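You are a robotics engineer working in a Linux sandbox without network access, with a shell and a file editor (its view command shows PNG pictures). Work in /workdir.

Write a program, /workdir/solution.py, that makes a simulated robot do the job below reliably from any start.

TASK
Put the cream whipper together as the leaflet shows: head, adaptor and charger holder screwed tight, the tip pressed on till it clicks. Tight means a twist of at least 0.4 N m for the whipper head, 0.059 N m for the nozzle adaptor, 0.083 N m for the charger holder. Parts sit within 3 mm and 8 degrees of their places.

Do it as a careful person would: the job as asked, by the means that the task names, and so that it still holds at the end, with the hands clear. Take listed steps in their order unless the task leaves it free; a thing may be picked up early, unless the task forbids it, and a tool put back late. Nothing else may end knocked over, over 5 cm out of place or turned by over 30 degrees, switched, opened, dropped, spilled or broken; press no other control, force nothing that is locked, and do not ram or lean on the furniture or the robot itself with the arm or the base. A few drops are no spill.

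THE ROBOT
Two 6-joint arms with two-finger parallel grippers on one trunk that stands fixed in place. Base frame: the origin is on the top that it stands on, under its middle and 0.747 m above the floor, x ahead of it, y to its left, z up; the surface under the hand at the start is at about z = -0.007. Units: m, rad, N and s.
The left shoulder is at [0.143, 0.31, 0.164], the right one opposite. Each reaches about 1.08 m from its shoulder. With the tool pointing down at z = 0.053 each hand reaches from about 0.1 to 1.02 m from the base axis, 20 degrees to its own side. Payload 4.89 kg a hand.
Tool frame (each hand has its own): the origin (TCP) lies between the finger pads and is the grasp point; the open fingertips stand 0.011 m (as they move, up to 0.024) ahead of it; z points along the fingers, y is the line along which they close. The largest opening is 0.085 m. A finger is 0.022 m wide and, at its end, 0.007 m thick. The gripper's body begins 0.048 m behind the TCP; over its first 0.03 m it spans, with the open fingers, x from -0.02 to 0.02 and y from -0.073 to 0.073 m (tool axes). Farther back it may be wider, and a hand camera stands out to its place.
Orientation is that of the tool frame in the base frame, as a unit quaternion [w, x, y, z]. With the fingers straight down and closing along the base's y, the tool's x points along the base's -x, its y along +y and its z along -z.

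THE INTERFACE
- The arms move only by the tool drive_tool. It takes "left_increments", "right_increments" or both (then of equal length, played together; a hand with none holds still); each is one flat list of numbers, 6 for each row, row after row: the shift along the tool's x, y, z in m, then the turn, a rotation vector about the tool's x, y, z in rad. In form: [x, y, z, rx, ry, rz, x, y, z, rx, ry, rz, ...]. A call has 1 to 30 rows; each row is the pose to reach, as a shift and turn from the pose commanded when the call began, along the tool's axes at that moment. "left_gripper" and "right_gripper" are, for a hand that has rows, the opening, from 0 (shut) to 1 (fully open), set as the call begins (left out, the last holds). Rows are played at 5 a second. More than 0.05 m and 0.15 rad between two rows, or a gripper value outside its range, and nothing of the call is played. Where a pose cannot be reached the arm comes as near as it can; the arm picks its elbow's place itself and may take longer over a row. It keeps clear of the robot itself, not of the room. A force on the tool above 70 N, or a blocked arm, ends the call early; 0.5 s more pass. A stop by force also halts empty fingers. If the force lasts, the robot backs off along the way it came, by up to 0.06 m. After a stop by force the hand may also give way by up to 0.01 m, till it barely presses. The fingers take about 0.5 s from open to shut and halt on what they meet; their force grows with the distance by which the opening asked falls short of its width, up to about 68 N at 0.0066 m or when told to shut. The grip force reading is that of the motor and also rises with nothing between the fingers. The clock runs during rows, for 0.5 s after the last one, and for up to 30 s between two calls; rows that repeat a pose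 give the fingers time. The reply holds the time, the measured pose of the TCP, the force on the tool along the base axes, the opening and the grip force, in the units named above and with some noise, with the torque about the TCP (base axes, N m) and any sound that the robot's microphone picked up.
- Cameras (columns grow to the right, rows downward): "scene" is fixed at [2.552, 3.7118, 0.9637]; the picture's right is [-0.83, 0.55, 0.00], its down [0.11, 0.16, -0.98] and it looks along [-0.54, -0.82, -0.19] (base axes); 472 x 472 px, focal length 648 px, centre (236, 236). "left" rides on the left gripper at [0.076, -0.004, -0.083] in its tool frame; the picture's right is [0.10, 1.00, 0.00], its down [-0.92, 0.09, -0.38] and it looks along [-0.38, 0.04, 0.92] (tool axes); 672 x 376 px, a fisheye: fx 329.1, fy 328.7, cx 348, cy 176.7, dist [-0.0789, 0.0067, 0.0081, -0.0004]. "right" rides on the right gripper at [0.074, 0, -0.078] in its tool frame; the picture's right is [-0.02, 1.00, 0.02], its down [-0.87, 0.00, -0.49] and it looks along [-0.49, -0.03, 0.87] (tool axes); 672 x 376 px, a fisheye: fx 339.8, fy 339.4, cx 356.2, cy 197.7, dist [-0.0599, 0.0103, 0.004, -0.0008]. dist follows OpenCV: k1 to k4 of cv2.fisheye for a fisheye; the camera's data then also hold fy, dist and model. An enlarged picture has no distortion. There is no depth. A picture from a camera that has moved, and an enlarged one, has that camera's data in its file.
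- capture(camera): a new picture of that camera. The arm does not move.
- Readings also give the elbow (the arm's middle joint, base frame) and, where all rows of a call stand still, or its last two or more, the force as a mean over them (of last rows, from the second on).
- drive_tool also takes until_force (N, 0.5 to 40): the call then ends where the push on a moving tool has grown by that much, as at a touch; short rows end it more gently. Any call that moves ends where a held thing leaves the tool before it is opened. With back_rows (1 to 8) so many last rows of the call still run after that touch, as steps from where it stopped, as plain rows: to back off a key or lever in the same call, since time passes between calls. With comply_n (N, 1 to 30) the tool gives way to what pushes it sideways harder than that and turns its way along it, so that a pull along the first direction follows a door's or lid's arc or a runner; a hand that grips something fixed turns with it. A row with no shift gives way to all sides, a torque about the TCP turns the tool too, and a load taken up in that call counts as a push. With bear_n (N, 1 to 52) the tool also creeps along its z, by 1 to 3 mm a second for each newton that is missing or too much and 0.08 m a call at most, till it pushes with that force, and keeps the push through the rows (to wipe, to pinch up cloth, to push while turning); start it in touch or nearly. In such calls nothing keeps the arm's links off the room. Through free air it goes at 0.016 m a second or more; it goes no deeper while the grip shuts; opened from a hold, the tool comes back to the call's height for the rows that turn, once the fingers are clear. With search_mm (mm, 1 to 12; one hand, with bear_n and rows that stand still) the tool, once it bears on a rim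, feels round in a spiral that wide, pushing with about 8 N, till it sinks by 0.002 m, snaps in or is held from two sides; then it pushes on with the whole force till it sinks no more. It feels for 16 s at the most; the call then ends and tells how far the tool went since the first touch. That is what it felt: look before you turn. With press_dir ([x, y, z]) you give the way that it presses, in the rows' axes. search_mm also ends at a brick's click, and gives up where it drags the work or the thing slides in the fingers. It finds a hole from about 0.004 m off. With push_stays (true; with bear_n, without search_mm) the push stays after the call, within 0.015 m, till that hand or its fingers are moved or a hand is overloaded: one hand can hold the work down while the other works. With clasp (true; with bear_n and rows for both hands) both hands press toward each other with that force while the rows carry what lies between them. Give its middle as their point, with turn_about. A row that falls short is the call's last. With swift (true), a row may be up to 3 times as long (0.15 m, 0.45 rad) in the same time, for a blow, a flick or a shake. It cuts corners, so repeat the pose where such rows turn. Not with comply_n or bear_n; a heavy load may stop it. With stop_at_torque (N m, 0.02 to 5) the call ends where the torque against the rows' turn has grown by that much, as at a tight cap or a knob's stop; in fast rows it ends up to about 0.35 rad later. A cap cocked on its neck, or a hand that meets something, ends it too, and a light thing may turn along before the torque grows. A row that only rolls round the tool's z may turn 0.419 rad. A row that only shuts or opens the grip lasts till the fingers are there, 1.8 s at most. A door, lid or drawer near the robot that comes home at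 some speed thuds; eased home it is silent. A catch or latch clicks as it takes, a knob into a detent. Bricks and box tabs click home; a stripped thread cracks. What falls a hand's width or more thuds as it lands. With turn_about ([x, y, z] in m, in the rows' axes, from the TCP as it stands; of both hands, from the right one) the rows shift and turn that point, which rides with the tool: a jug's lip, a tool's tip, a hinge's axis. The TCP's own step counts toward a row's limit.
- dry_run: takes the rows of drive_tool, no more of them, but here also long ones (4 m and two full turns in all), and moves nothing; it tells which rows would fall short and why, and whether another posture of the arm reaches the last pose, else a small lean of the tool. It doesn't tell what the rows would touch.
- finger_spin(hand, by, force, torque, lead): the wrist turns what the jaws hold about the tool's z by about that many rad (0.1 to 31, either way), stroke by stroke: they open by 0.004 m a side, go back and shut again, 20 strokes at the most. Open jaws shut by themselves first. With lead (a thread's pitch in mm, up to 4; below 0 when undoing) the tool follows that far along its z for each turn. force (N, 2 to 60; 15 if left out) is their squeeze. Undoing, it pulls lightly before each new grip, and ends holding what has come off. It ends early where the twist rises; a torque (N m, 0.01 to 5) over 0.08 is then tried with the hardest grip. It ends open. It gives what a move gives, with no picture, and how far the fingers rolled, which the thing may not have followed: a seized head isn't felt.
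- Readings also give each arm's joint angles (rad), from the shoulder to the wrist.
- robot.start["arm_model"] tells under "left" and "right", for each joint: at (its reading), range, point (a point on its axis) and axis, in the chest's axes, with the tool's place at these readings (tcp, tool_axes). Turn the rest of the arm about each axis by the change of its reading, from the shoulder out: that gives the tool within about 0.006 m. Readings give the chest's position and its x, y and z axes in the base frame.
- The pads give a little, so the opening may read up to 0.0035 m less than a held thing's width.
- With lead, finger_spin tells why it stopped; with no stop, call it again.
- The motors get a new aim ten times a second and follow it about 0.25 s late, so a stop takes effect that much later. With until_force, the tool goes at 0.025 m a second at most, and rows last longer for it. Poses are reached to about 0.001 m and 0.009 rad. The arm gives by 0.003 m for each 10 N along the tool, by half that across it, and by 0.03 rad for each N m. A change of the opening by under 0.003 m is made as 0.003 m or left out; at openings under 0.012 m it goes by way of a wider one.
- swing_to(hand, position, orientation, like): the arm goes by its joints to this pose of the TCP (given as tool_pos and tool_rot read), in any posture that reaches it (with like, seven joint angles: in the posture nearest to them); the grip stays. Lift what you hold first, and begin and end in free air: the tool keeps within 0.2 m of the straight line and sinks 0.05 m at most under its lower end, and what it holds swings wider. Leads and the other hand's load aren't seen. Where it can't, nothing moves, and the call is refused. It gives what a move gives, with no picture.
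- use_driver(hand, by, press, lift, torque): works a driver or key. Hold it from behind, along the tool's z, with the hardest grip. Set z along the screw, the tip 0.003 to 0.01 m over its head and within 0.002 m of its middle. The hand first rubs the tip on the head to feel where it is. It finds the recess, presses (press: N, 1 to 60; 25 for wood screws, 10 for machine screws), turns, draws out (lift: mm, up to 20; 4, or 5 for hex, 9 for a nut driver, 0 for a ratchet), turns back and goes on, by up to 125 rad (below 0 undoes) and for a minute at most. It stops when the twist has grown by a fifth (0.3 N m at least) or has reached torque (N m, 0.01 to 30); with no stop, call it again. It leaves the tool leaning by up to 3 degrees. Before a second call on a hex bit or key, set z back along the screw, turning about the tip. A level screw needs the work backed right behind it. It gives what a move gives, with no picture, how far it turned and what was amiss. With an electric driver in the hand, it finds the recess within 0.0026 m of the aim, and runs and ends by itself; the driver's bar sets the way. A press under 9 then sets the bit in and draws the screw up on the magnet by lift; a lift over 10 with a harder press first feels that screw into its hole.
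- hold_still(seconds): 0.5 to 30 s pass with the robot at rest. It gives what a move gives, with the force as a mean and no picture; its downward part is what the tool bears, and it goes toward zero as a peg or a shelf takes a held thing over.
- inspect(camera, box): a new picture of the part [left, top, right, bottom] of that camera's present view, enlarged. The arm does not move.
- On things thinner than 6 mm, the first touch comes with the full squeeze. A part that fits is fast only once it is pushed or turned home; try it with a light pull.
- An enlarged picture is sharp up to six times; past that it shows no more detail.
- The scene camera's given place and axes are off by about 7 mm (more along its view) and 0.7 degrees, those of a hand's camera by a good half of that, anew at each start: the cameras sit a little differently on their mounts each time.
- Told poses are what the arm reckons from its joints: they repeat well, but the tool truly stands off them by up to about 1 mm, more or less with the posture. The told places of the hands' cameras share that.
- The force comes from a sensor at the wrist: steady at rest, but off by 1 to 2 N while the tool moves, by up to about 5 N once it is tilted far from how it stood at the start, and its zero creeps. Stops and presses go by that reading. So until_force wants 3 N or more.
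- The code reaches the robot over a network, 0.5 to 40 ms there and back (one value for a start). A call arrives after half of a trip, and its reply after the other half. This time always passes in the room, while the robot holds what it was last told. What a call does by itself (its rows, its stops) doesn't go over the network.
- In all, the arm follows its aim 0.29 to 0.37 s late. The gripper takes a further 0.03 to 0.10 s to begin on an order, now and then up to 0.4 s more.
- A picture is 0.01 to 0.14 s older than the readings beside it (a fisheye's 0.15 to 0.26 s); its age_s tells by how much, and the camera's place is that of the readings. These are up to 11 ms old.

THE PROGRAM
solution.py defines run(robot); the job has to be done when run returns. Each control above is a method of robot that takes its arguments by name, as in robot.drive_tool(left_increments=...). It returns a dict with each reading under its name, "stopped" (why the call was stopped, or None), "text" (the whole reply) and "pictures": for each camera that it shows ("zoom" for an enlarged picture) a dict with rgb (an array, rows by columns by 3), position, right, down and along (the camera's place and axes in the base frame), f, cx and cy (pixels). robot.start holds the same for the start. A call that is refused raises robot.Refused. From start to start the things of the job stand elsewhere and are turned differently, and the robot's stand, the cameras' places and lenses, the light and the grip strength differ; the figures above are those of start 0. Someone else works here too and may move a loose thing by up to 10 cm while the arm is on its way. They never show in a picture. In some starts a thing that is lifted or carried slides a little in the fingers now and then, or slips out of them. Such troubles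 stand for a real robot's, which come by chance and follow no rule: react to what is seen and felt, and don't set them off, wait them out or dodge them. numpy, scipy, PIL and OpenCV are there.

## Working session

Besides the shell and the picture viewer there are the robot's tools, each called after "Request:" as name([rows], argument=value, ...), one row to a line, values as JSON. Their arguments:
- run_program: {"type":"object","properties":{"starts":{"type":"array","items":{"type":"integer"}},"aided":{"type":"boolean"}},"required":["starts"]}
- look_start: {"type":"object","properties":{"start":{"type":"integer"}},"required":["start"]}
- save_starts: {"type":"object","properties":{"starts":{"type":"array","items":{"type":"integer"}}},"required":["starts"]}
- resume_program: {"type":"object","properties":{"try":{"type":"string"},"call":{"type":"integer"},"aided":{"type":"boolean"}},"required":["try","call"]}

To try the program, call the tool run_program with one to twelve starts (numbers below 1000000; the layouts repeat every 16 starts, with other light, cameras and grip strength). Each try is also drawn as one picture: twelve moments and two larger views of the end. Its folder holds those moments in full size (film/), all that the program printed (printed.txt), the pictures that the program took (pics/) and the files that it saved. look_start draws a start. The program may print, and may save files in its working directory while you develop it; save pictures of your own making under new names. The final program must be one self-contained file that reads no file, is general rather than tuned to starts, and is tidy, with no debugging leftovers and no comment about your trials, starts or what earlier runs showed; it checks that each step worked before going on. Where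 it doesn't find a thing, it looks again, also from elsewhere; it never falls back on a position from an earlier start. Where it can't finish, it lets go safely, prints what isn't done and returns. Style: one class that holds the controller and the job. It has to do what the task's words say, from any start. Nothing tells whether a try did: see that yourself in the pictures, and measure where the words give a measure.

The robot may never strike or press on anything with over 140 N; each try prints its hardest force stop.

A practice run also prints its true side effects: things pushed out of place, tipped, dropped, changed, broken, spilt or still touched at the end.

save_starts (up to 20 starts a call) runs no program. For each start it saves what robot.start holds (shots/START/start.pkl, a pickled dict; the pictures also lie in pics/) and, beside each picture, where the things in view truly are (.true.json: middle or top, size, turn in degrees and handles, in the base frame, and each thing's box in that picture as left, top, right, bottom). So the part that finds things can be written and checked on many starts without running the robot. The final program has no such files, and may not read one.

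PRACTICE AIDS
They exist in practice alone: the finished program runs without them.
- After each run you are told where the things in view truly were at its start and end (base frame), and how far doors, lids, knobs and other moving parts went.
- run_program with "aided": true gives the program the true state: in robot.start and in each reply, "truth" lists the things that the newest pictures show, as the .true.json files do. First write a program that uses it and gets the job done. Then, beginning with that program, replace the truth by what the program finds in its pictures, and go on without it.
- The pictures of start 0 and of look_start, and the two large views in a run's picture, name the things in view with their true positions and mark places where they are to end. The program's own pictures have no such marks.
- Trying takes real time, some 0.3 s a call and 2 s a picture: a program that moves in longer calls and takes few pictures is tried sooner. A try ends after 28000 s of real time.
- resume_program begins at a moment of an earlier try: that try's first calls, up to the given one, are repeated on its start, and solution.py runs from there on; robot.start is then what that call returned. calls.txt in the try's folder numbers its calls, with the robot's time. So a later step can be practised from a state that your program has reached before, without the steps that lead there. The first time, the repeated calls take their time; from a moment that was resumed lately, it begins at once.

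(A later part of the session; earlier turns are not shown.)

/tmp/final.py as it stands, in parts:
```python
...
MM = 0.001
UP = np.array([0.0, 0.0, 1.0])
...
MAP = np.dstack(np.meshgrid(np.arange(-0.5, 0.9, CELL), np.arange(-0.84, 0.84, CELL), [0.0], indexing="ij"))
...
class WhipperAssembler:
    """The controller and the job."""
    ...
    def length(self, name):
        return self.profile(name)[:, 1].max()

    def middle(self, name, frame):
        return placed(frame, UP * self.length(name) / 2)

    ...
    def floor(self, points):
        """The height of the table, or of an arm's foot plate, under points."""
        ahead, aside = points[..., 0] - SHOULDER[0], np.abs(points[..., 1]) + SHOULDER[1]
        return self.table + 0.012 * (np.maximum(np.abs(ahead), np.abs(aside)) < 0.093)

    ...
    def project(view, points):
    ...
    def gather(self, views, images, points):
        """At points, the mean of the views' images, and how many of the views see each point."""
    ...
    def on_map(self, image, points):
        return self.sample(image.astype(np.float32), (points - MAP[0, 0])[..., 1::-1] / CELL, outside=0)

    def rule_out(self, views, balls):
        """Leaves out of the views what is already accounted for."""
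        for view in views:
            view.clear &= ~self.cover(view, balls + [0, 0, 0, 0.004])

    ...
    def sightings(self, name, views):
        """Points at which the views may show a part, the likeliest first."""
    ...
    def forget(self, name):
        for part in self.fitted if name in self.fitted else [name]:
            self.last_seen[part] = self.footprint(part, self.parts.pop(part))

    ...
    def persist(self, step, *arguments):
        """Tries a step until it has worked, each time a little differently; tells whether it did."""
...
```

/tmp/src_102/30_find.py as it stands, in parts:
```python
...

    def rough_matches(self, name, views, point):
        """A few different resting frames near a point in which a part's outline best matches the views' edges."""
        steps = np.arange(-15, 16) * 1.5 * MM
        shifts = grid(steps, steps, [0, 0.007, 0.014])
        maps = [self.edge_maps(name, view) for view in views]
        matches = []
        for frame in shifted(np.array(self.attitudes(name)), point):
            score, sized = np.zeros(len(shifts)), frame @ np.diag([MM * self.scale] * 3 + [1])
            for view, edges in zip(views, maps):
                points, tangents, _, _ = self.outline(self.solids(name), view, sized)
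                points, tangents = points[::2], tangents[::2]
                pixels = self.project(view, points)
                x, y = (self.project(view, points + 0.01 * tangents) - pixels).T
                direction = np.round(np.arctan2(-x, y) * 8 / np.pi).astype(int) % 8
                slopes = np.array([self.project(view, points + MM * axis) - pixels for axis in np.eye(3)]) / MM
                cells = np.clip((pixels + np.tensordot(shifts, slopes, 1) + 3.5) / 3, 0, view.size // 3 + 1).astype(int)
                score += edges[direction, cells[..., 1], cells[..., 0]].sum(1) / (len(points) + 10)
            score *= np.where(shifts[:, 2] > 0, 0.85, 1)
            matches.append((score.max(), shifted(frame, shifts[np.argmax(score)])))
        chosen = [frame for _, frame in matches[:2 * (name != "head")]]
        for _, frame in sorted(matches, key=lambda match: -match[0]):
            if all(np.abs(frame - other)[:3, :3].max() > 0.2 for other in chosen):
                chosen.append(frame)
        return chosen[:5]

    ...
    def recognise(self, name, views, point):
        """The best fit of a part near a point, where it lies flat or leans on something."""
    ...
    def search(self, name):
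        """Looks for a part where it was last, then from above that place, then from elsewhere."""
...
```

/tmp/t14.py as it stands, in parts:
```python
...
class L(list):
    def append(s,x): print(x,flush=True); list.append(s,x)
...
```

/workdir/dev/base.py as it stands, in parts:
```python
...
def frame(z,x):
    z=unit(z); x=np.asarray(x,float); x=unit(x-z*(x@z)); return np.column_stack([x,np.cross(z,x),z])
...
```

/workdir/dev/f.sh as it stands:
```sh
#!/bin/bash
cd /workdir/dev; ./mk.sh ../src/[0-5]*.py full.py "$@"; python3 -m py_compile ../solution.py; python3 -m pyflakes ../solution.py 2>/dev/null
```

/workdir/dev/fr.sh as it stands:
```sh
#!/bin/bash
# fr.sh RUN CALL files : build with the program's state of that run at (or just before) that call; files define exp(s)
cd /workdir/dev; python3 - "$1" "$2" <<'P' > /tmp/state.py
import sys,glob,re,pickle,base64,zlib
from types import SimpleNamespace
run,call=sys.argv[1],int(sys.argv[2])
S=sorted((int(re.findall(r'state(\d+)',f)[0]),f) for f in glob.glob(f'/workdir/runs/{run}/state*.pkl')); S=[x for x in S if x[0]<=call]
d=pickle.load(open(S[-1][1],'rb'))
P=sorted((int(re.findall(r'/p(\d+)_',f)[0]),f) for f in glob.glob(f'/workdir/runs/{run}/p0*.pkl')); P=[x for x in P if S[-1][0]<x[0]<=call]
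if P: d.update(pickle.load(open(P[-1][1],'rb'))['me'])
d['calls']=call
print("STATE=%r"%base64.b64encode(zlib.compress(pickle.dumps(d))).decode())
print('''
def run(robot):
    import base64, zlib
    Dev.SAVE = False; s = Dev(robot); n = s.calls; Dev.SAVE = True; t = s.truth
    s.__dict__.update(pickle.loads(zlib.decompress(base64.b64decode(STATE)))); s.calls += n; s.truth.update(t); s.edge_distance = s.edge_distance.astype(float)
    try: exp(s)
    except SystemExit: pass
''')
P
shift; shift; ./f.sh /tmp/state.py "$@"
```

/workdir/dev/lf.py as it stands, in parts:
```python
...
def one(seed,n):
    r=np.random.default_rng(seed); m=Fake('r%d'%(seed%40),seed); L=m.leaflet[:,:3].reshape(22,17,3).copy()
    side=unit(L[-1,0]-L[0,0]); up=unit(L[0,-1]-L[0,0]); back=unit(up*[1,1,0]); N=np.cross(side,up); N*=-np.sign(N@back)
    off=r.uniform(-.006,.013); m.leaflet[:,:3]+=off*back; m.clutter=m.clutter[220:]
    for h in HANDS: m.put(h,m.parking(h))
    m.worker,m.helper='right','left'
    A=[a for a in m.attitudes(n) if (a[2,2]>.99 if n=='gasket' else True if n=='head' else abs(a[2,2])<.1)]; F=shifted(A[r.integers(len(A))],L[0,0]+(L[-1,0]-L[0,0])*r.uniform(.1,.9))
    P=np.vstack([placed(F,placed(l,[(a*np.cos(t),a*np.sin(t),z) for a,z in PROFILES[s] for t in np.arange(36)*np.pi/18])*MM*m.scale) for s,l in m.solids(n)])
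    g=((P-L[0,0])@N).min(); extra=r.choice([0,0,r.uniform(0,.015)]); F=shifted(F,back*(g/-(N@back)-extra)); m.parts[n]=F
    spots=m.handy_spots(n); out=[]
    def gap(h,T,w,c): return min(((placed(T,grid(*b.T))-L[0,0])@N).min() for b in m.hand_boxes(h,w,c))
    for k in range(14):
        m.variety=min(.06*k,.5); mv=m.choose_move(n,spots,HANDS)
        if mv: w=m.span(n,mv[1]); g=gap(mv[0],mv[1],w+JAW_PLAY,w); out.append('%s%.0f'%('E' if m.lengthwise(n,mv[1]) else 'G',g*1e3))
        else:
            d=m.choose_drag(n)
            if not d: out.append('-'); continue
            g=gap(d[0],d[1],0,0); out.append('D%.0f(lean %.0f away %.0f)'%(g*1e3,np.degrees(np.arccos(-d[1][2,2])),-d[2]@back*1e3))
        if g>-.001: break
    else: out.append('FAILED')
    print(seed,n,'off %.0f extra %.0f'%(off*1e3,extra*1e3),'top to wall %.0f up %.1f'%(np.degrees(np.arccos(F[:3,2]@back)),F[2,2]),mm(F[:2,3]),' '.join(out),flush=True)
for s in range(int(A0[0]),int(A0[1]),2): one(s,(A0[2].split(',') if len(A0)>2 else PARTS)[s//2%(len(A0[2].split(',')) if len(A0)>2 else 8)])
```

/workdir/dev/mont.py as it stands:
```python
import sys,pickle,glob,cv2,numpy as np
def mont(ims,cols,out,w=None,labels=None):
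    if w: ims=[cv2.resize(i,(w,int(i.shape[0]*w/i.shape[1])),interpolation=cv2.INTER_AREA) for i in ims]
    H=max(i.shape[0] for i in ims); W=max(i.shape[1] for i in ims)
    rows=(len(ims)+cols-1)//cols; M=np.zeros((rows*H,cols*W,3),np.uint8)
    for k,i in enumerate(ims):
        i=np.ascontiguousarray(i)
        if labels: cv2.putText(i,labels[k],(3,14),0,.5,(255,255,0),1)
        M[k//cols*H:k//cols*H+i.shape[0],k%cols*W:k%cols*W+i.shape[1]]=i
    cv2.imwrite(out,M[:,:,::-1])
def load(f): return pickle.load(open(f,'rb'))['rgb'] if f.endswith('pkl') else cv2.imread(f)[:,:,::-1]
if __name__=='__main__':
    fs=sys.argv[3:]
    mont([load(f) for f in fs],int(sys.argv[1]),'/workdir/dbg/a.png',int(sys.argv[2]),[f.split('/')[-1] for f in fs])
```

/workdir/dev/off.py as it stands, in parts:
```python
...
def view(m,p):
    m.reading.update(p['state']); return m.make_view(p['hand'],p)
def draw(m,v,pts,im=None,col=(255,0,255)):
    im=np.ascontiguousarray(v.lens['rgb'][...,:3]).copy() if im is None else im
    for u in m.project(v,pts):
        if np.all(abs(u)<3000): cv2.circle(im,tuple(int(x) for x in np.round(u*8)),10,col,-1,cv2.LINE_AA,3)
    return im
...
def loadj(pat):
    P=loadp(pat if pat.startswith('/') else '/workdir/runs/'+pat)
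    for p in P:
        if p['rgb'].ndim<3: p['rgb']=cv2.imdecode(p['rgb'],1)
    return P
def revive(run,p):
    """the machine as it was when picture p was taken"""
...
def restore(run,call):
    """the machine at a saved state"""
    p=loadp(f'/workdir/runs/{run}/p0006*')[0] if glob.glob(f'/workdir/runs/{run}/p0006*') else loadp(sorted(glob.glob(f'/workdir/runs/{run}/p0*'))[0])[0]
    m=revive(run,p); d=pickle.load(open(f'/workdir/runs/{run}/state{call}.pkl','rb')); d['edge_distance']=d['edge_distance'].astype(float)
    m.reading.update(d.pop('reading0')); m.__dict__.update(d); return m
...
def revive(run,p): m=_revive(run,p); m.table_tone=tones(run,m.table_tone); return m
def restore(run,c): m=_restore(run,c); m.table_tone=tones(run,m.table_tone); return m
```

View /workdir/dbg/a.png

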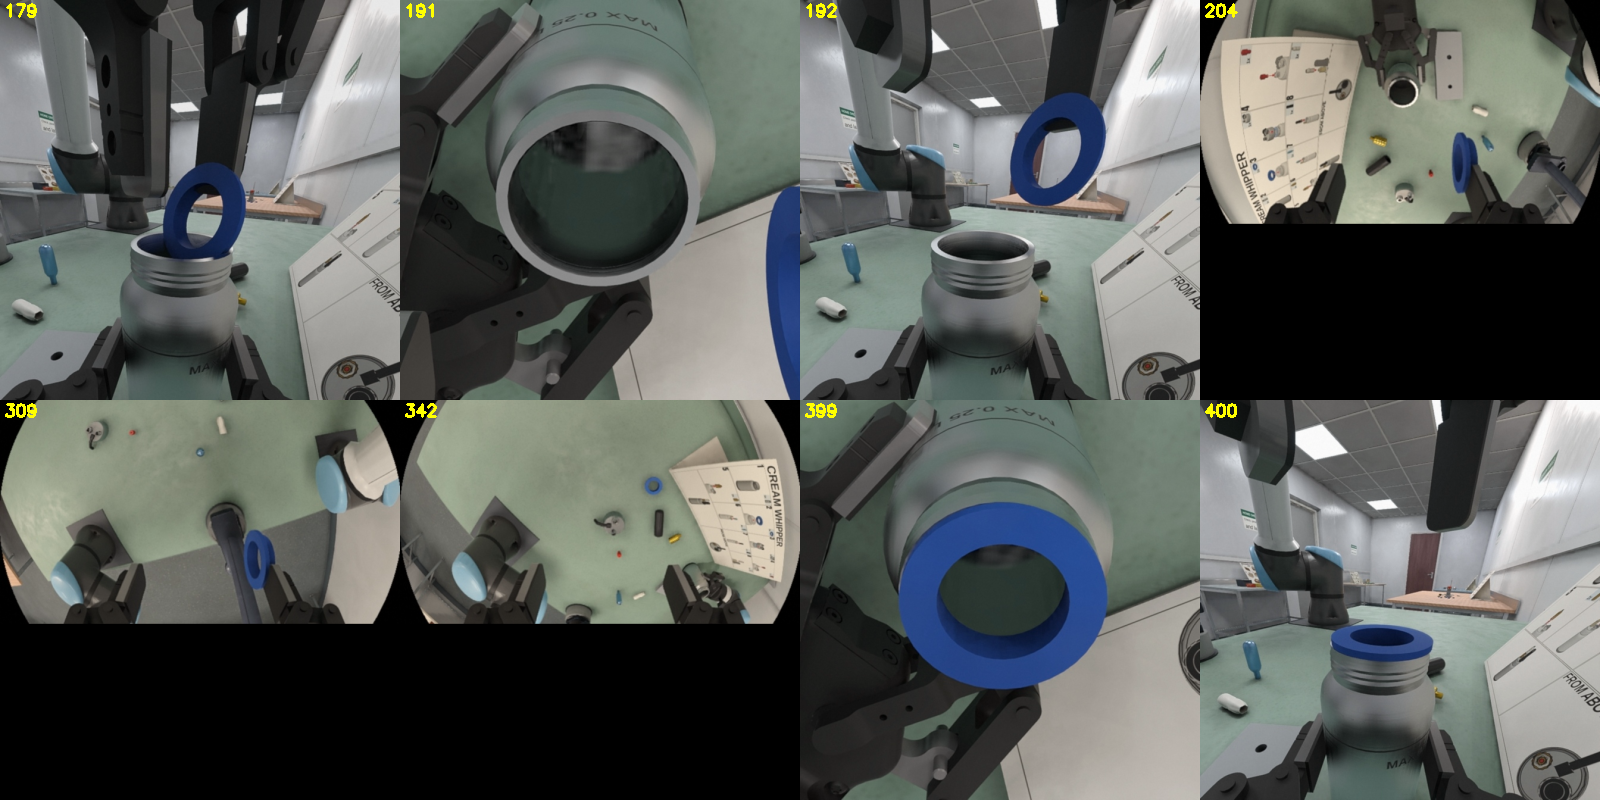

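```bash
cd /workdir/dev; cat > radd3.py <<'E'
def exp(s):
    s.LIMIT = 1200
    del s.fitted['gasket']; s.forget('gasket')
    print(s.persist(s.add, 'gasket'))
E
./fr.sh 102_start225 181 radd3.py; for n in 228 234; do echo == $n; grep -v "^#[0-9]*    \." ../runs/102_start$n/log.txt | sed -n '/survey/,/add gasket/p' | cut -c1-170; done
```

```text
== 228
#137 ===== survey True sim 250s real 258s
#137 SITE True left ('(205.0 35.0 -2.1)', '(324.2 -169.9 26.5)', array([ 1.24,  0.38,  2.65,  1.45, -2.18, -0.  ])) 15s
#137 RELOCATE bottle
#137 TAKE left bottle lean 0 to axis 90
#142 sight left bottle [0.21]  
#142 !! SETBACK RuntimeError('the bottle is no longer where it was') sight<take<relocate<arrange<add<persist
#152 examine bottle (275.0 -133.5 -2.1) x0 [0.05, 0.03, 0.21, 0.19, 0.06, 0.39]  
#181 examine bottle (250.3 -103.6 -2.1) x11 [0.03, 0.04, 0.21, 0.19, 0.07, 0.39] ERR (-208.9 -182.6 -27.2) tilt 99/0 
#191 examine bottle (752.6 -170.4 -2.1) x11 [0.04, 0.05, 0.24, 0.08, 0.05, 0.16] ERR (-208.9 -182.6 -27.2) tilt 99/0 
#199 examine bottle (362.7 646.0 -2.1) x11 [0.01, 0.01, 0.01, 0.01, 0.01, 0.01] ERR (-208.9 -182.6 -27.2) tilt 99/0 
#209 examine bottle (-22.5 -73.9 -2.1) x11 [0.05, 0.14, 0.14, 0.15, 0.08, 0.16] ERR (-208.9 -182.6 -27.2) tilt 99/0 
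#209 SITE True left ('(205.0 35.0 -2.1)', '(325.8 -170.4 41.9)', array([ 1.24,  0.38,  2.65,  1.45, -2.18, -0.  ])) 23s
#209 RELOCATE bottle
#209 TAKE left bottle lean -24 to axis 75
#215 sight left bottle [0.16]  
#215 !! SETBACK RuntimeError('the bottle is no longer where it was') sight<take<relocate<arrange<add<persist
#225 examine bottle (277.1 -134.6 -2.1) x0 [0.03, 0.03, 0.19, 0.16, 0.07, 0.25]  
#254 examine bottle (247.9 -103.1 -2.1) x0 [0.03, 0.03, 0.11, 0.1, 0.1, 0.25]  
#261 examine bottle (745.5 -167.0 -2.1) x0 [0.03, 0.07, 0.06, 0.08, 0.08, 0.19]  
#270 examine bottle (322.5 649.9 -2.1) x0 [0.01, 0.01, 0.01, 0.01, 0.01, 0.01]  
#279 examine bottle (-25.9 -74.0 -2.1) x0 [0.07, 0.08, 0.07, 0.06, 0.06, 0.1]  
#313 examine bottle (254.5 -184.9 -2.1) x0 [0.04, 0.03, 0.13, 0.13, 0.02, 0.16]  
#321 examine bottle (62.5 -9.4 -2.1) x0 [0.05, 0.05, 0.15, 0.11, 0.05, 0.16]  
#329 examine bottle (-35.5 -263.1 -2.1) x0 [0.02, 0.09, 0.07, 0.09, 0.05, 0.11]  
#336 examine bottle (254.2 -170.5 -2.1) x0 [0.05, 0.03, 0.11, 0.11, 0.05, 0.11]  
#359 examine bottle (487.6 47.8 -2.1) x26 [0.47, 0.05, 0.07, 0.08, 0.08, 0.57] ERR (0.1 0.8 0.1) tilt 0/0 
#359 SITE True left ('(240.0 35.0 -2.1)', '(486.1 48.8 -2.1)', array([ 1.08,  0.37,  2.67,  1.47, -2.02, -0.  ])) 22s
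#359 RELOCATE bottle
#359 TAKE right bottle lean 15 to axis 15
#363 sight right bottle [0.6] (-0.7 -0.6 0.0) ERR (-0.7 0.2 0.1) tilt 0/0
#370 grip bottle [] (0.0 0.0 0.0) 0.0deg ERR (0.3 -0.4 69.6) tilt 0/0
#370 !! SETBACK RuntimeError('the bottle has left the fingers') measure_grip<take<relocate<arrange<add<persist
#396 examine bottle (486.0 49.3 -2.1) x34 [0.59, 0.07, 0.1, 0.1, 0.06, 0.61] ERR (0.0 0.7 0.1) tilt 0/0 
#426 examine gasket (137.8 -86.7 -2.1) x28 [0.6, 0.34, 0.16, 0.17, 0.16, 0.74] ERR (-1.0 0.4 -0.4) tilt 0/0 scale 1.003
#426 SITE True left ('(205.0 35.0 -2.1)', '(485.0 48.7 -2.1)', array([ 1.24,  0.38,  2.65,  1.45, -2.18, -0.  ])) 23s
#426 SITE True left ('(205.0 35.0 -2.1)', '(485.0 48.7 -2.1)', array([ 1.24,  0.38,  2.65,  1.45, -2.18, -0.  ])) 14s
#426 RELOCATE bottle
#426 TAKE left bottle lean 15 to axis 15
#431 sight left bottle [0.54] (0.1 -0.4 0.0) ERR (0.1 0.4 0.1) tilt 0/0
#438 grip bottle [0.52, 0.52] (0.2 -0.1 0.4) 0.2deg ERR (0.3 -0.3 -0.5) tilt 0/0
#441 grip bottle [0.48, 0.48] (-0.1 -0.6 -0.0) 0.3deg ERR (0.1 0.4 -0.5) tilt 0/0
#452 examine bottle (204.6 35.1 -2.1) x32 [0.56, 0.07, 0.1, 0.09, 0.08, 0.59] ERR (-0.5 0.5 0.1) tilt 0/0 
#458 sight left bottle [0.48] (0.9 -0.3 0.0) ERR (0.5 0.2 0.1) tilt 0/0
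#468 measure bottle [0.37] (0.1 -0.6 0.0) ERR (0.5 0.6 0.1) tilt 0/0
#468 TAKE right gasket lean 0 to axis 0
#472 sight right gasket [0.0]  
#472 !! SETBACK RuntimeError('the gasket is no longer where it was') sight<take<bring<add<persist
#480 examine gasket (138.0 -88.6 -2.1) x0 [0.0, 0.0, 0.01, 0.01, 0.0, 0.01]  scale 1.003
#503 examine gasket (150.7 -165.9 -2.1) x21 [0.47, 0.19, 0.16, 0.18, 0.16, 0.47] ERR (-0.2 -0.3 -0.4) tilt 0/0 scale 1.003
#510 measure bottle [0.41] (-0.3 0.2 0.0) ERR (0.3 0.8 0.1) tilt 0/0
#510 TAKE right gasket lean 0 to axis 0
#515 sight right gasket [0.79] (0.0 0.1 0.0) ERR (-0.2 -0.2 -0.4) tilt 0/0
#522 grip gasket [0.69, 0.69] (0.8 0.1 -1.3) 0.3deg ERR (-0.1 0.5 1.1) tilt 0/0
#525 grip gasket [0.7, 0.7] (0.3 0.0 -0.3) 0.4deg ERR (-0.6 0.7 1.2) tilt 1/0
#531 foot gasket (0.6 -0.2 0.5)
#531 foot gasket (0.6 -0.2 0.5)
#542 HOME gasket (0.4) ERR (-0.7 0.8 -0.1) tilt 0/0
#542 ===== add gasket True sim 1064s real 1098s
== 234
#112 ===== survey True sim 210s real 228s
#112 SITE True left ('(205.0 35.0 -4.0)', '(317.2 -260.9 -4.0)', array([ 1.24,  0.39,  2.65,  1.46, -2.18, -0.  ])) 26s
#112 RELOCATE bottle
#112 TAKE left bottle lean 0 to axis 0
#119 sight left bottle [0.53] (1.4 0.7 0.0) ERR (0.5 -0.2 0.2) tilt 0/0
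#126 grip bottle [0.66, 0.66] (-0.6 -0.1 0.4) 0.2deg ERR (0.9 -0.3 -0.7) tilt 0/0
#127 !! SETBACK RuntimeError('the left arm did not get through') follow<travel<go<put_down<relocate<arrange<add<persist
#154 examine bottle (521.9 161.2 -4.0) x0 [0.03, 0.03, 0.09, 0.13, 0.06, 0.16]  
#162 examine bottle (265.4 -230.4 -4.0) x12 [0.06, 0.11, 0.32, 0.2, 0.07, 0.32] ERR (19.1 33.1 0.5) tilt 90/90 
#165 examine bottle (-300.1 44.6 -4.0) x12 [] ERR (19.1 33.1 0.5) tilt 90/90 
#173 examine bottle (151.5 -521.6 -4.0) x12 [0.05, 0.03, 0.05, 0.04, 0.07, 0.07] ERR (19.1 33.1 0.5) tilt 90/90 
#173 SITE True left ('(205.0 35.0 -4.0)', '(245.7 -291.8 25.5)', array([ 1.24,  0.39,  2.65,  1.46, -2.18, -0.  ])) 7s
#173 RELOCATE bottle
#173 TAKE left bottle lean 0 to axis 90
#179 sight left bottle [0.19]  
#179 !! SETBACK RuntimeError('the bottle is no longer where it was') sight<take<relocate<arrange<add<persist
#189 examine bottle (277.1 -236.9 -4.0) x10 [0.05, 0.08, 0.27, 0.22, 0.1, 0.3] ERR (18.1 32.7 0.5) tilt 90/90 
#219 examine bottle (206.1 450.8 -4.0) x10 [0.04, 0.09, 0.08, 0.04, 0.04, 0.09] ERR (18.1 32.7 0.5) tilt 90/90 
#229 examine bottle (236.9 -308.1 -4.0) x10 [0.07, 0.09, 0.08, 0.12, 0.1, 0.17] ERR (18.1 32.7 0.5) tilt 90/90 
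#238 examine bottle (147.3 -527.4 -4.0) x10 [0.03, 0.03, 0.1, 0.07, 0.04, 0.13] ERR (18.1 32.7 0.5) tilt 90/90 
#248 examine bottle (730.2 -751.4 -4.0) x10 [0.01, 0.01, 0.03, 0.01, 0.02, 0.08] ERR (18.1 32.7 0.5) tilt 90/90 
#281 examine bottle (62.0 -12.5 -4.0) x10 [0.07, 0.05, 0.05, 0.06, 0.06, 0.07] ERR (18.1 32.7 0.5) tilt 90/90 
#290 examine bottle (230.7 -309.5 -4.0) x10 [0.06, 0.06, 0.08, 0.09, 0.07, 0.1] ERR (18.1 32.7 0.5) tilt 90/90 
#298 examine bottle (218.1 535.2 -4.0) x10 [0.02, 0.05, 0.16, 0.14, 0.06, 0.19] ERR (18.1 32.7 0.5) tilt 90/90 
#308 examine bottle (-190.0 -266.4 -4.0) x10 [0.02, 0.01, 0.05, 0.09, 0.08, 0.09] ERR (18.1 32.7 0.5) tilt 90/90 
#308 SITE True left ('(205.0 35.0 -4.0)', '(245.4 -292.5 25.5)', array([ 1.24,  0.39,  2.65,  1.46, -2.18, -0.  ])) 9s
#308 RELOCATE bottle
#308 TAKE left bottle lean 0 to axis 90
#314 sight left bottle [0.18]  
#314 !! SETBACK RuntimeError('the bottle is no longer where it was') sight<take<relocate<arrange<add<persist
#324 examine bottle (276.1 -237.3 -4.0) x0 [0.05, 0.07, 0.27, 0.21, 0.1, 0.29]  
#353 examine bottle (207.8 450.6 -4.0) x0 [0.04, 0.04, 0.06, 0.04, 0.04, 0.11]  
#365 examine bottle (-183.2 30.4 -4.0) x0 [0.04, 0.01, 0.02, 0.02, 0.02, 0.04]  
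#375 examine bottle (272.0 -245.8 -4.0) x18 [0.05, 0.12, 0.39, 0.28, 0.09, 0.4] ERR (0.4 -0.2 0.5) tilt 90/90 
#402 examine gasket (120.1 -102.6 -4.0) x28 [0.6, 0.23, 0.17, 0.16, 0.16, 0.71] ERR (0.7 -0.2 -0.2) tilt 0/0 scale 1.037
#402 SITE True left ('(240.0 35.0 -4.0)', '(289.6 -215.2 25.5)', array([ 1.08,  0.38,  2.67,  1.48, -2.02, -0.  ])) 11s
#402 SITE True left ('(240.0 35.0 -4.0)', '(289.6 -215.2 25.5)', array([ 1.08,  0.38,  2.67,  1.48, -2.02, -0.  ])) 15s
#402 RELOCATE bottle
#402 TAKE left bottle lean 15 to axis 90
#408 sight left bottle [0.39] (-0.3 0.2 0.0) ERR (0.2 -0.0 0.5) tilt 90/90
#415 grip bottle [0.59, 0.59] (-0.8 0.1 1.2) 0.2deg ERR (0.4 0.5 -0.5) tilt 90/90
#419 grip bottle [0.64, 0.64] (-0.0 0.1 -0.1) 0.1deg ERR (0.1 1.1 -0.6) tilt 0/0
#431 examine bottle (240.0 34.9 -4.0) x32 [0.46, 0.07, 0.11, 0.11, 0.07, 0.58] ERR (-0.5 -0.8 0.4) tilt 0/0 
#440 sight left bottle [0.56] (1.6 -0.1 0.0) ERR (1.0 -0.9 0.4) tilt 0/0
#451 measure bottle [0.47] (-1.5 -1.1 0.0) ERR (-0.5 -0.0 0.4) tilt 0/0
#451 TAKE right gasket lean 0 to axis 0
#456 sight right gasket [0.75] (-0.9 0.5 0.0) ERR (-0.1 0.3 -0.2) tilt 0/0
#463 grip gasket [0.68, 0.68] (0.3 0.0 0.3) 2.3deg ERR (0.2 -0.1 -0.1) tilt 0/1
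#466 grip gasket [0.67, 0.67] (0.1 0.0 -0.4) 0.5deg ERR (0.2 0.1 -0.3) tilt 0/1
#473 foot gasket (-0.3 -0.5 0.5)
#473 foot gasket (-0.3 -0.5 0.5)
#484 HOME gasket (-0.0) ERR (-1.2 -1.0 -0.3) tilt 0/0
#484 ===== add gasket True sim 1055s real 1022s
```

Request:
resume_program(try="102_start225", call=181, aided=true)

```text
start 225: the program ran to its end; ended at 440 s after 95 calls; force stops 1, the hardest at 70 N; side effects: whipper bottle is still touched; picture: runs/105_start225/film.png
truly, at the start (base frame, m): whipper bottle middle [0.195, 0.161, 0.063], turned 116.0 degrees; head gasket middle [0.233, 0.067, 0.002], turned -128.0 degrees; valve piston middle [0.311, 0.137, 0.009], turned -35.0 degrees; gas charger middle [0.202, 0.001, 0.03], turned 1.0 degrees; whipper head middle [0.356, 0.236, 0.019], turned 43.0 degrees; nozzle adaptor middle [0.471, 0.062, 0.008], turned 171.0 degrees; charger holder middle [0.459, 0.143, 0.011], turned -126.0 degrees; piping tip middle [0.246, -0.069, 0.006], turned 174.0 degrees; leaflet middle [0.646, 0.035, 0.126], turned -94.0 degrees; grey drying board middle [0.357, -0.152, 0.005], turned -72.0 degrees
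truly, at the end (base frame, m): whipper bottle middle [0.451, -0.109, 0.063], turned 144.0 degrees; head gasket middle [0.451, -0.109, 0.127], turned -128.0 degrees; valve piston middle [0.311, 0.137, 0.009], turned -35.0 degrees; gas charger middle [0.202, 0.001, 0.03], turned 1.0 degrees; whipper head middle [0.356, 0.236, 0.019], turned 43.0 degrees; nozzle adaptor middle [0.471, 0.062, 0.008], turned 171.0 degrees; charger holder middle [0.459, 0.143, 0.011], turned -126.0 degrees; piping tip middle [0.246, -0.069, 0.006], turned 174.0 degrees; grey drying board middle [0.357, -0.152, 0.005], turned -72.0 degrees; leaflet middle [0.646, 0.035, 0.126], turned -94.0 degrees
True
```

```bash
cd /workdir; cp /tmp/final.py solution.py; cut -c1-220 runs/105_start225/log.txt
```

```text
#223 examine gasket (433.6 -183.3 -2.4) x0 [0.01, 0.02, 0.03, 0.03, 0.03, 0.03]  scale 1.080
#265 examine gasket (449.0 -104.3 122.4) x32 [0.25, 0.17, 0.38, 0.37, 0.35, 0.73] ERR (-0.4 -0.5 -0.6) tilt 17/17 scale 1.080
#270    . L {'until_force': 4} ['stopped in row 10 (left hand): the force on the tool changed by as much as was asked'] (448.5 -105.0 161.5) F [-1.4, 0.6, -0.8] M [-0.09, -0.19, 0.01] w 0.0328
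#271    . L {'bear_n': 32} ['stopped in row 8 (left hand): the force on the tool passed its limit at 70 N (the readings are from after the stop)'] (449.3 -105.7 156.4) F [-1.9, 0.8, 0.4] M [-0.08, -0.27, -0.01] w 0.0229
#275 RING [(36, 0.69)]
#276 HOME gasket (1.4) ERR (-2.0 4.7 1.8) tilt 0/0
#276 ===== add gasket True sim 440s real 266s
```

```bash
cd /workdir; for r in 102_start228 093_start228; do echo == $r; grep -v "^#[0-9]*    \." runs/$r/log.txt | sed -n '1,/survey/p' | cut -c1-170; done; echo; grep -c "examine bottle" runs/08[89]*/log.txt runs/093*/log.txt | sed 's/runs.//; s/.log.txt//' | tr '\n' ' '; for f in runs/08[89]*/log.txt runs/093*/log.txt; do sed -n '1,/survey/p' $f | grep "examine bottle" | awk '{printf "%s ", $7}'; echo -n "| "; done
```

```text
== 102_start228
#48 table (-2.1) ([-0.002, 0.121], 'scale 1.008')
#56 examine gasket (137.4 -88.1 -2.1) x27 [0.58, 0.22, 0.12, 0.12, 0.12, 0.59] ERR (-0.9 0.3 -0.2) tilt 0/0 scale 1.003
#64 examine piston (222.3 -35.6 -2.1) x29 [0.4, 0.23, 0.12, 0.13, 0.11, 0.48] ERR (-0.1 -0.1 -0.2) tilt 0/0 
#72 examine adaptor (140.8 -261.8 -2.1) x21 [0.06, 0.05, 0.32, 0.27, 0.32, 0.34] ERR (0.0 0.9 -0.6) tilt 90/90 
#82 examine charger (337.2 76.6 -2.1) x26 [0.34, 0.11, 0.07, 0.07, 0.03, 0.35] ERR (-0.6 0.4 -0.5) tilt 0/0 
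#89 examine bottle (281.3 160.6 -2.1) x0 [0.06, 0.07, 0.06, 0.05, 0.07, 0.08]  
#99 examine bottle (67.2 2.6 -2.1) x0 [0.05, 0.07, 0.09, 0.1, 0.04, 0.1]  
#107 examine bottle (257.6 -114.7 -2.1) x10 [0.05, 0.03, 0.24, 0.2, 0.08, 0.37] ERR (-211.0 -181.5 -32.5) tilt 90/0 
#116 examine bottle (12.3 187.5 -2.1) x10 [0.03, 0.06, 0.07, 0.07, 0.04, 0.07] ERR (-211.0 -181.5 -32.5) tilt 90/0 
#123 examine holder (423.3 267.1 -2.1) x21 [0.03, 0.02, 0.32, 0.2, 0.08, 0.34] ERR (0.3 0.3 0.2) tilt 90/90 
#130 examine tip (365.7 138.2 -2.1) x47 [0.05, 0.05, 0.62, 0.29, 0.29, 0.64] ERR (-0.3 0.7 -0.1) tilt 90/89 
#137 examine head (283.2 164.8 -2.1) x32 [0.46, 0.19, 0.17, 0.15, 0.15, 0.46] ERR (-0.3 0.0 -0.1) yaw -0 tilt 0 
#137 ===== survey True sim 250s real 258s
== 093_start228
#48 table (-2.0) None
#56 examine gasket (137.5 -88.2 -2.0) x30 [0.65, 0.25, 0.12, 0.13, 0.12, 0.72]  scale 1.002
#64 examine piston (222.3 -35.5 -2.0) x33 [0.43, 0.23, 0.12, 0.11, 0.1, 0.44]  
#72 examine adaptor (140.8 -261.7 -2.0) x23 [0.05, 0.06, 0.32, 0.28, 0.32, 0.35]  
#82 examine charger (337.2 76.6 -2.0) x24 [0.31, 0.11, 0.07, 0.07, 0.04, 0.35]  
#89 examine bottle (281.1 160.6 -2.0) x0 [0.06, 0.07, 0.06, 0.05, 0.07, 0.07]  
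#99 examine bottle (66.7 3.0 -2.0) x0 [0.05, 0.06, 0.09, 0.1, 0.09, 0.1]  
#107 examine bottle (257.4 -114.6 -2.0) x11 [0.05, 0.03, 0.23, 0.21, 0.08, 0.37]  
#116 examine bottle (12.2 186.8 -2.0) x11 [0.03, 0.07, 0.08, 0.08, 0.04, 0.08]  
#123 examine holder (423.2 267.1 -2.0) x25 [0.03, 0.02, 0.37, 0.21, 0.21, 0.37]  
#130 examine tip (365.7 138.2 -2.0) x48 [0.05, 0.05, 0.63, 0.3, 0.3, 0.66]  
#137 examine head (283.0 164.9 -2.0) x32 [0.46, 0.19, 0.17, 0.15, 0.15, 0.46]  
#137 ===== survey True sim 251s real 302s

088_start176:2 088_start177:2 088_start178:2 088_start179:3 088_start180:2 088_start181:2 088_start182:2 088_start183:2 088_start184:2 088_start185:2 088_start186:2 088_start187:2 089_start188:3 089_start189:2 089_start190:2 089_start191:1 089_start192:2 089_start195:2 089_start197:2 089_start201:2 089_start202:2 089_start204:2 089_start206:15 089_start222:2 093_start188:2 093_start224:2 093_start225:2 093_start226:2 093_start227:2 093_start228:11 093_start229:2 093_start230:0 093_start231:2 093_start232:2 093_start233:2 093_start234:2 x25 | x28 | x32 | x23 | x27 | x26 | x24 | x30 | x25 | x28 | x31 | x22 | x37 | x36 | x29 | x26 | x33 | x32 | x23 | x31 | x25 | x24 | x30 | x33 | x31 | x32 | x26 | x21 | x34 | x0 x0 x11 x11 | x34 | | x22 | x33 | x32 | x31 | 
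```

```bash
cd /workdir/dev; cat > b228.py <<'E'
exec(open('off.py').read())
run=sys.argv[1]
P=[p for p in loadj(run+'/p*calibrate*') if 'dist' in p]
m=restore(run,int(sys.argv[2])); V=[view(m,p) for p in P]
m.parts={}; m.rule_out(V,m.leaflet)
print([ (p*1e3).round() for p in m.sightings('bottle',V)])
B=np.array([.486,.049,m.table]); ims=[]
for v in V:
    im=v.lens['rgb'][...,:3].copy(); im[~v.clear]//=2
    u=m.project(v,B+UP*.06)
    if 0<u[0]<672 and 0<u[1]<376: ims.append(draw(m,v,B+UP*np.array([0,.04,.122])[:,None],im))
for h in (0,.04,.122): print(h,[x.round(2) for x in m.gather(V,[~m.bare(v) for v in V],(B+UP*h)[None])])
bare,count=m.gather(V,[m.bare(v) for v in V],MAP+UP*m.table); seen=(count>.5)&(m.floor(MAP)==m.table)
apart=ndimage.uniform_filter(bare*seen,30)/(ndimage.uniform_filter(1.*seen,30)+.05); print('apart',m.on_map(apart,B[None]),m.on_map(m.edge_distance,B[None]))
cv2.imwrite('../dbg/a.png',np.hstack(ims[:3])[...,::-1])
E
python3 b228.py 102_start228 137
```

```text
[array([281., 161.,  -2.]), array([469.,  54.,  -2.]), array([66.,  3., -2.]), array([ 262., -117.,   -2.])]
0 [array([0.]), array([6.])]
0.04 [array([0.]), array([6.])]
0.122 [array([1.]), array([0.65])]
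apart [0.9114] [0.5382]
```

View /workdir/dbg/a.png

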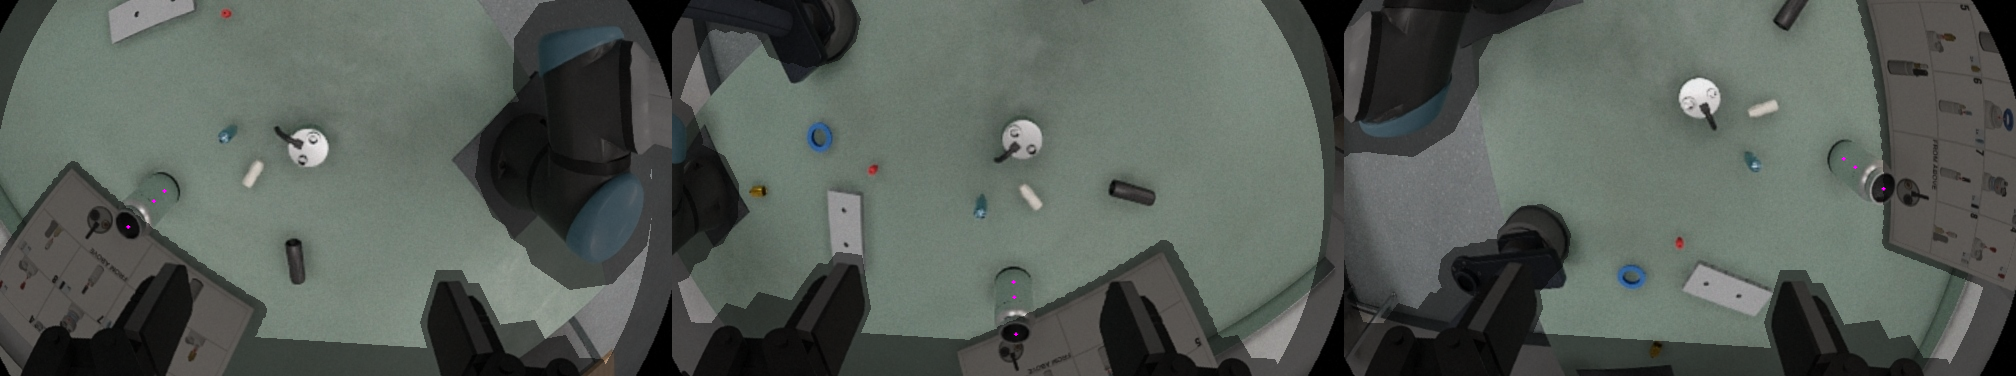

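```bash
cd /workdir/dev; for k in "sight .* bottle" "measure bottle" "grip bottle"; do echo "$k:"; grep -h "$k" ../runs/0[6-9]*/log.txt ../runs/10*/log.txt | grep -o "\[[0-9.]*" | tr -d '[' | grep . | sort -n | awk '{a[NR]=$1} END{for(i=1;i<=22;i++)printf "%s ",a[i]; print "... n="NR, "median", a[int(NR/2)]}'; done; grep "examine bottle.* x[1-9]" ../runs/0[5-9]*/log.txt ../runs/10*/log.txt | grep -v "tilt 0/0" | awk '{x=substr($7,2)+0; if (x<21 || /tilt/) print}' | sed 's/..\/runs\///; s/.log.txt//' | cut -c1-160 | awk '!s[$1 $7]++' | head -50
cat > b2.py <<'E'
exec(open('off.py').read())
import inspect,textwrap,re
src=open('../src/30_find.py').read(); f=re.search(r'    def rough_matches.*?return chosen\[:5\]\n',src,re.S).group(0)
exec(textwrap.dedent(f).replace('* 1.5 * MM','* max(1.5 * MM, self.length(name) / 40)').replace('rough_matches','rm2'))
rm1=WhipperAssembler.rough_matches
for run in sys.argv[1:]:
    P=loadj(run+'/p*examine_bottle*'); L=open(f'../runs/{run}/log.txt').read()
    for a,b in zip(P,P[1:]):
        g=re.search(r'#%d examine bottle \(([^)]*)\)'%b['calls'],L)
        if not g or b['calls']-a['calls']>6: continue
        pt=np.array(g.group(1).split(),float)*MM; m=revive(run,b); V=[view(m,a),view(m,b)]; out=[]
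        c=np.array(b['truth']['bottle']['centre']) if 'bottle' in b['truth'] else None
        if c is not None and np.hypot(*(c-pt)[:2])>.1 and 'board' in b['truth'] and np.hypot(*(b['truth']['board']['centre']-pt)[:2])>.09: continue
        for rm in (rm1,rm2):
            WhipperAssembler.rough_matches=rm; r=m.recognise('bottle',V,pt)
            out.append('%.2f/%.2f z%.1f err %s'%(r.all_round,r.quality,r.frame[2,2],'%.0f'%(1e3*np.linalg.norm(m.middle('bottle',r.frame)-c)) if c is not None else '?'))
        print(run,b['calls'],'off %.0f'%(1e3*np.hypot(*(c-pt)[:2])) if c is not None else '',' | '.join(out),flush=True)
E
timeout 500 python3 b2.py 102_start234 102_start228 102_start224 089_start206
```

```text
sight .* bottle:
0.13 0.16 0.18 0.19 0.21 0.21 0.3 0.34 0.34 0.35 0.37 0.39 0.39 0.41 0.42 0.42 0.42 0.42 0.43 0.43 0.44 0.45 ... n=185 median 0.53
measure bottle:
0.18 0.19 0.2 0.2 0.2 0.2 0.21 0.22 0.23 0.24 0.33 0.35 0.36 0.37 0.37 0.37 0.38 0.39 0.39 0.39 0.4 0.4 ... n=157 median 0.52
grip bottle:
0.48 0.51 0.52 0.52 0.52 0.53 0.53 0.53 0.54 0.54 0.54 0.54 0.54 0.54 0.55 0.55 0.55 0.55 0.55 0.56 0.56 0.56 ... n=159 median 0.61
088_start179:#144 examine bottle (232.5 -324.6 -0.7) x20 [0.39, 0.07, 0.09, 0.09, 0.06, 0.4]  
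088_start187:#135 examine bottle (204.7 34.5 -1.2) x19 [0.36, 0.06, 0.09, 0.09, 0.07, 0.45]  
089_start206:#258 examine bottle (150.6 -81.0 -8.4) x14 [0.07, 0.1, 0.34, 0.08, 0.16, 0.39]  
089_start206:#267 examine bottle (133.8 -293.5 -8.4) x14 [0.04, 0.06, 0.07, 0.06, 0.07, 0.07]  
089_start206:#277 examine bottle (134.5 291.9 -8.4) x14 [0.04, 0.05, 0.09, 0.1, 0.07, 0.11]  
089_start206:#288 examine bottle (-295.0 -55.0 -8.4) x14 [0.04, 0.02, 0.07, 0.02, 0.05, 0.11]  
093_start228:#107 examine bottle (257.4 -114.6 -2.0) x11 [0.05, 0.03, 0.23, 0.21, 0.08, 0.37]  
093_start228:#116 examine bottle (12.2 186.8 -2.0) x11 [0.03, 0.07, 0.08, 0.08, 0.04, 0.08]  
097_start228:#107 examine bottle (257.5 -114.6 -2.1) x11 [0.04, 0.03, 0.25, 0.23, 0.08, 0.38] ERR (-210.9 -181.6 -32.5) tilt 90/0 
102_start224:#163 examine bottle (156.9 221.8 -6.8) x10 [0.09, 0.05, 0.21, 0.26, 0.07, 0.3] ERR (35.2 9.8 -0.2) tilt 90/90 
102_start224:#173 examine bottle (640.5 748.8 -6.8) x10 [0.0, 0.0, 0.0, 0.0, 0.01, 0.01] ERR (35.2 9.8 -0.2) tilt 90/90 
102_start224:#203 examine bottle (61.7 5.2 -6.8) x10 [0.06, 0.05, 0.04, 0.09, 0.05, 0.1] ERR (35.2 9.8 -0.2) tilt 90/90 
102_start224:#211 examine bottle (857.7 517.3 -6.8) x10 [0.0, 0.0, 0.0, 0.0, 0.01, 0.01] ERR (35.2 9.8 -0.2) tilt 90/90 
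102_start224:#220 examine bottle (-0.4 -172.9 -6.8) x10 [0.02, 0.01, 0.01, 0.02, 0.01, 0.02] ERR (35.2 9.8 -0.2) tilt 90/90 
102_start224:#229 examine bottle (93.6 203.6 -6.8) x15 [0.07, 0.05, 0.37, 0.2, 0.37, 0.37] ERR (-8.3 -1.7 -0.2) tilt 90/90 
102_start224:#243 examine bottle (111.7 216.3 -6.8) x26 [0.07, 0.04, 0.5, 0.25, 0.5, 0.54] ERR (-0.4 0.4 -0.2) tilt 90/90 
102_start228:#107 examine bottle (257.6 -114.7 -2.1) x10 [0.05, 0.03, 0.24, 0.2, 0.08, 0.37] ERR (-211.0 -181.5 -32.5) tilt 90/0 
102_start228:#116 examine bottle (12.3 187.5 -2.1) x10 [0.03, 0.06, 0.07, 0.07, 0.04, 0.07] ERR (-211.0 -181.5 -32.5) tilt 90/0 
102_start228:#181 examine bottle (250.3 -103.6 -2.1) x11 [0.03, 0.04, 0.21, 0.19, 0.07, 0.39] ERR (-208.9 -182.6 -27.2) tilt 99/0 
102_start228:#191 examine bottle (752.6 -170.4 -2.1) x11 [0.04, 0.05, 0.24, 0.08, 0.05, 0.16] ERR (-208.9 -182.6 -27.2) tilt 99/0 
102_start228:#199 examine bottle (362.7 646.0 -2.1) x11 [0.01, 0.01, 0.01, 0.01, 0.01, 0.01] ERR (-208.9 -182.6 -27.2) tilt 99/0 
102_start228:#209 examine bottle (-22.5 -73.9 -2.1) x11 [0.05, 0.14, 0.14, 0.15, 0.08, 0.16] ERR (-208.9 -182.6 -27.2) tilt 99/0 
102_start234:#162 examine bottle (265.4 -230.4 -4.0) x12 [0.06, 0.11, 0.32, 0.2, 0.07, 0.32] ERR (19.1 33.1 0.5) tilt 90/90 
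102_start234:#165 examine bottle (-300.1 44.6 -4.0) x12 [] ERR (19.1 33.1 0.5) tilt 90/90 
102_start234:#173 examine bottle (151.5 -521.6 -4.0) x12 [0.05, 0.03, 0.05, 0.04, 0.07, 0.07] ERR (19.1 33.1 0.5) tilt 90/90 
102_start234:#189 examine bottle (277.1 -236.9 -4.0) x10 [0.05, 0.08, 0.27, 0.22, 0.1, 0.3] ERR (18.1 32.7 0.5) tilt 90/90 
102_start234:#219 examine bottle (206.1 450.8 -4.0) x10 [0.04, 0.09, 0.08, 0.04, 0.04, 0.09] ERR (18.1 32.7 0.5) tilt 90/90 
102_start234:#229 examine bottle (236.9 -308.1 -4.0) x10 [0.07, 0.09, 0.08, 0.12, 0.1, 0.17] ERR (18.1 32.7 0.5) tilt 90/90 
102_start234:#238 examine bottle (147.3 -527.4 -4.0) x10 [0.03, 0.03, 0.1, 0.07, 0.04, 0.13] ERR (18.1 32.7 0.5) tilt 90/90 
102_start234:#248 examine bottle (730.2 -751.4 -4.0) x10 [0.01, 0.01, 0.03, 0.01, 0.02, 0.08] ERR (18.1 32.7 0.5) tilt 90/90 
102_start234:#281 examine bottle (62.0 -12.5 -4.0) x10 [0.07, 0.05, 0.05, 0.06, 0.06, 0.07] ERR (18.1 32.7 0.5) tilt 90/90 
102_start234:#290 examine bottle (230.7 -309.5 -4.0) x10 [0.06, 0.06, 0.08, 0.09, 0.07, 0.1] ERR (18.1 32.7 0.5) tilt 90/90 
102_start234:#298 examine bottle (218.1 535.2 -4.0) x10 [0.02, 0.05, 0.16, 0.14, 0.06, 0.19] ERR (18.1 32.7 0.5) tilt 90/90 
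102_start234:#308 examine bottle (-190.0 -266.4 -4.0) x10 [0.02, 0.01, 0.05, 0.09, 0.08, 0.09] ERR (18.1 32.7 0.5) tilt 90/90 
102_start234:#375 examine bottle (272.0 -245.8 -4.0) x18 [0.05, 0.12, 0.39, 0.28, 0.09, 0.4] ERR (0.4 -0.2 0.5) tilt 90/90 
102_start234 88 off 2 0.45/0.48 z1.0 err 1 | 0.45/0.48 z1.0 err 1
102_start234 162 off 40 0.17/0.29 z0.0 err 37 | 0.33/0.39 z0.0 err 1
102_start234 189 off 38 0.21/0.32 z0.0 err 37 | 0.31/0.36 z0.0 err 1
102_start234 229 off 44 0.09/0.17 z-0.0 err 49 | 0.24/0.37 z0.0 err 1
102_start234 290 off 48 0.08/0.09 z0.0 err 42 | 0.26/0.36 z0.0 err 1
102_start234 324 off 37 0.21/0.32 z0.0 err 37 | 0.30/0.35 z0.0 err 1
102_start234 375 off 28 0.30/0.39 z0.0 err 1 | 0.30/0.39 z0.0 err 1
102_start234 431 off 1 0.51/0.55 z1.0 err 1 | 0.51/0.55 z1.0 err 1
102_start228 107 off 280 0.08/0.17 z0.0 err 281 | 0.08/0.17 z0.0 err 281
102_start228 152 off 278 0.17/0.34 z-0.0 err 280 | 0.17/0.34 z-0.0 err 280
102_start228 181 off 280 0.10/0.17 z0.0 err 275 | 0.08/0.16 z0.0 err 280
102_start228 225 off 277 0.13/0.19 z0.0 err 286 | 0.13/0.19 z0.0 err 286
102_start228 254 off 282 0.05/0.11 z0.0 err 261 | 0.12/0.19 z0.0 err 286
102_start228 313 off 328 0.03/0.11 z0.0 err 337 | 0.13/0.27 z0.0 err 278
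102_start228 336 off 319 0.03/0.10 z0.0 err 335 | 0.19/0.26 z0.0 err 281
102_start228 359 off 2 0.51/0.52 z1.0 err 1 | 0.51/0.52 z1.0 err 1
102_start228 396 off 2 0.49/0.51 z1.0 err 1 | 0.49/0.51 z1.0 err 1
102_start228 452 off 0 0.48/0.51 z1.0 err 1 | 0.48/0.51 z1.0 err 1
102_start224 84 off 2 0.49/0.53 z1.0 err 1 | 0.49/0.53 z1.0 err 1
102_start224 163 off 37 0.17/0.25 z0.0 err 37 | 0.34/0.43 z0.0 err 1
102_start224 229 off 30 0.25/0.32 z0.0 err 8 | 0.35/0.41 z0.0 err 1
102_start224 243 off 8 0.42/0.44 z0.0 err 1 | 0.42/0.44 z0.0 err 1
102_start224 303 off 1 0.50/0.53 z1.0 err 0 | 0.50/0.53 z1.0 err 0
089_start206 89  0.39/0.42 z1.0 err ? | 0.39/0.42 z1.0 err ?
089_start206 154  0.02/0.03 z1.0 err ? | 0.03/0.11 z0.0 err ?
089_start206 162  0.05/0.09 z0.0 err ? | 0.08/0.19 z0.0 err ?
089_start206 171  0.03/0.10 z0.0 err ? | 0.09/0.19 z0.0 err ?
089_start206 180  0.07/0.14 z0.0 err ? | 0.07/0.14 z0.0 err ?
089_start206 208  0.04/0.08 z0.0 err ? | 0.10/0.14 z0.0 err ?
089_start206 216  0.02/0.02 z0.0 err ? | 0.02/0.02 z0.0 err ?
089_start206 223  0.02/0.02 z1.0 err ? | 0.02/0.02 z1.0 err ?
089_start206 230  0.02/0.02 z0.0 err ? | 0.02/0.02 z0.0 err ?
089_start206 258  0.14/0.16 z0.0 err ? | 0.33/0.38 z0.0 err ?
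089_start206 267  0.06/0.10 z0.0 err ? | 0.12/0.31 z-0.1 err ?
089_start206 277  0.03/0.10 z0.0 err ? | 0.09/0.19 z0.0 err ?
089_start206 288  0.03/0.07 z0.0 err ? | 0.03/0.08 z0.0 err ?
089_start206 303  0.38/0.42 z0.0 err ? | 0.38/0.42 z0.0 err ?
089_start206 333  0.53/0.59 z1.0 err ? | 0.55/0.59 z1.0 err ?
```

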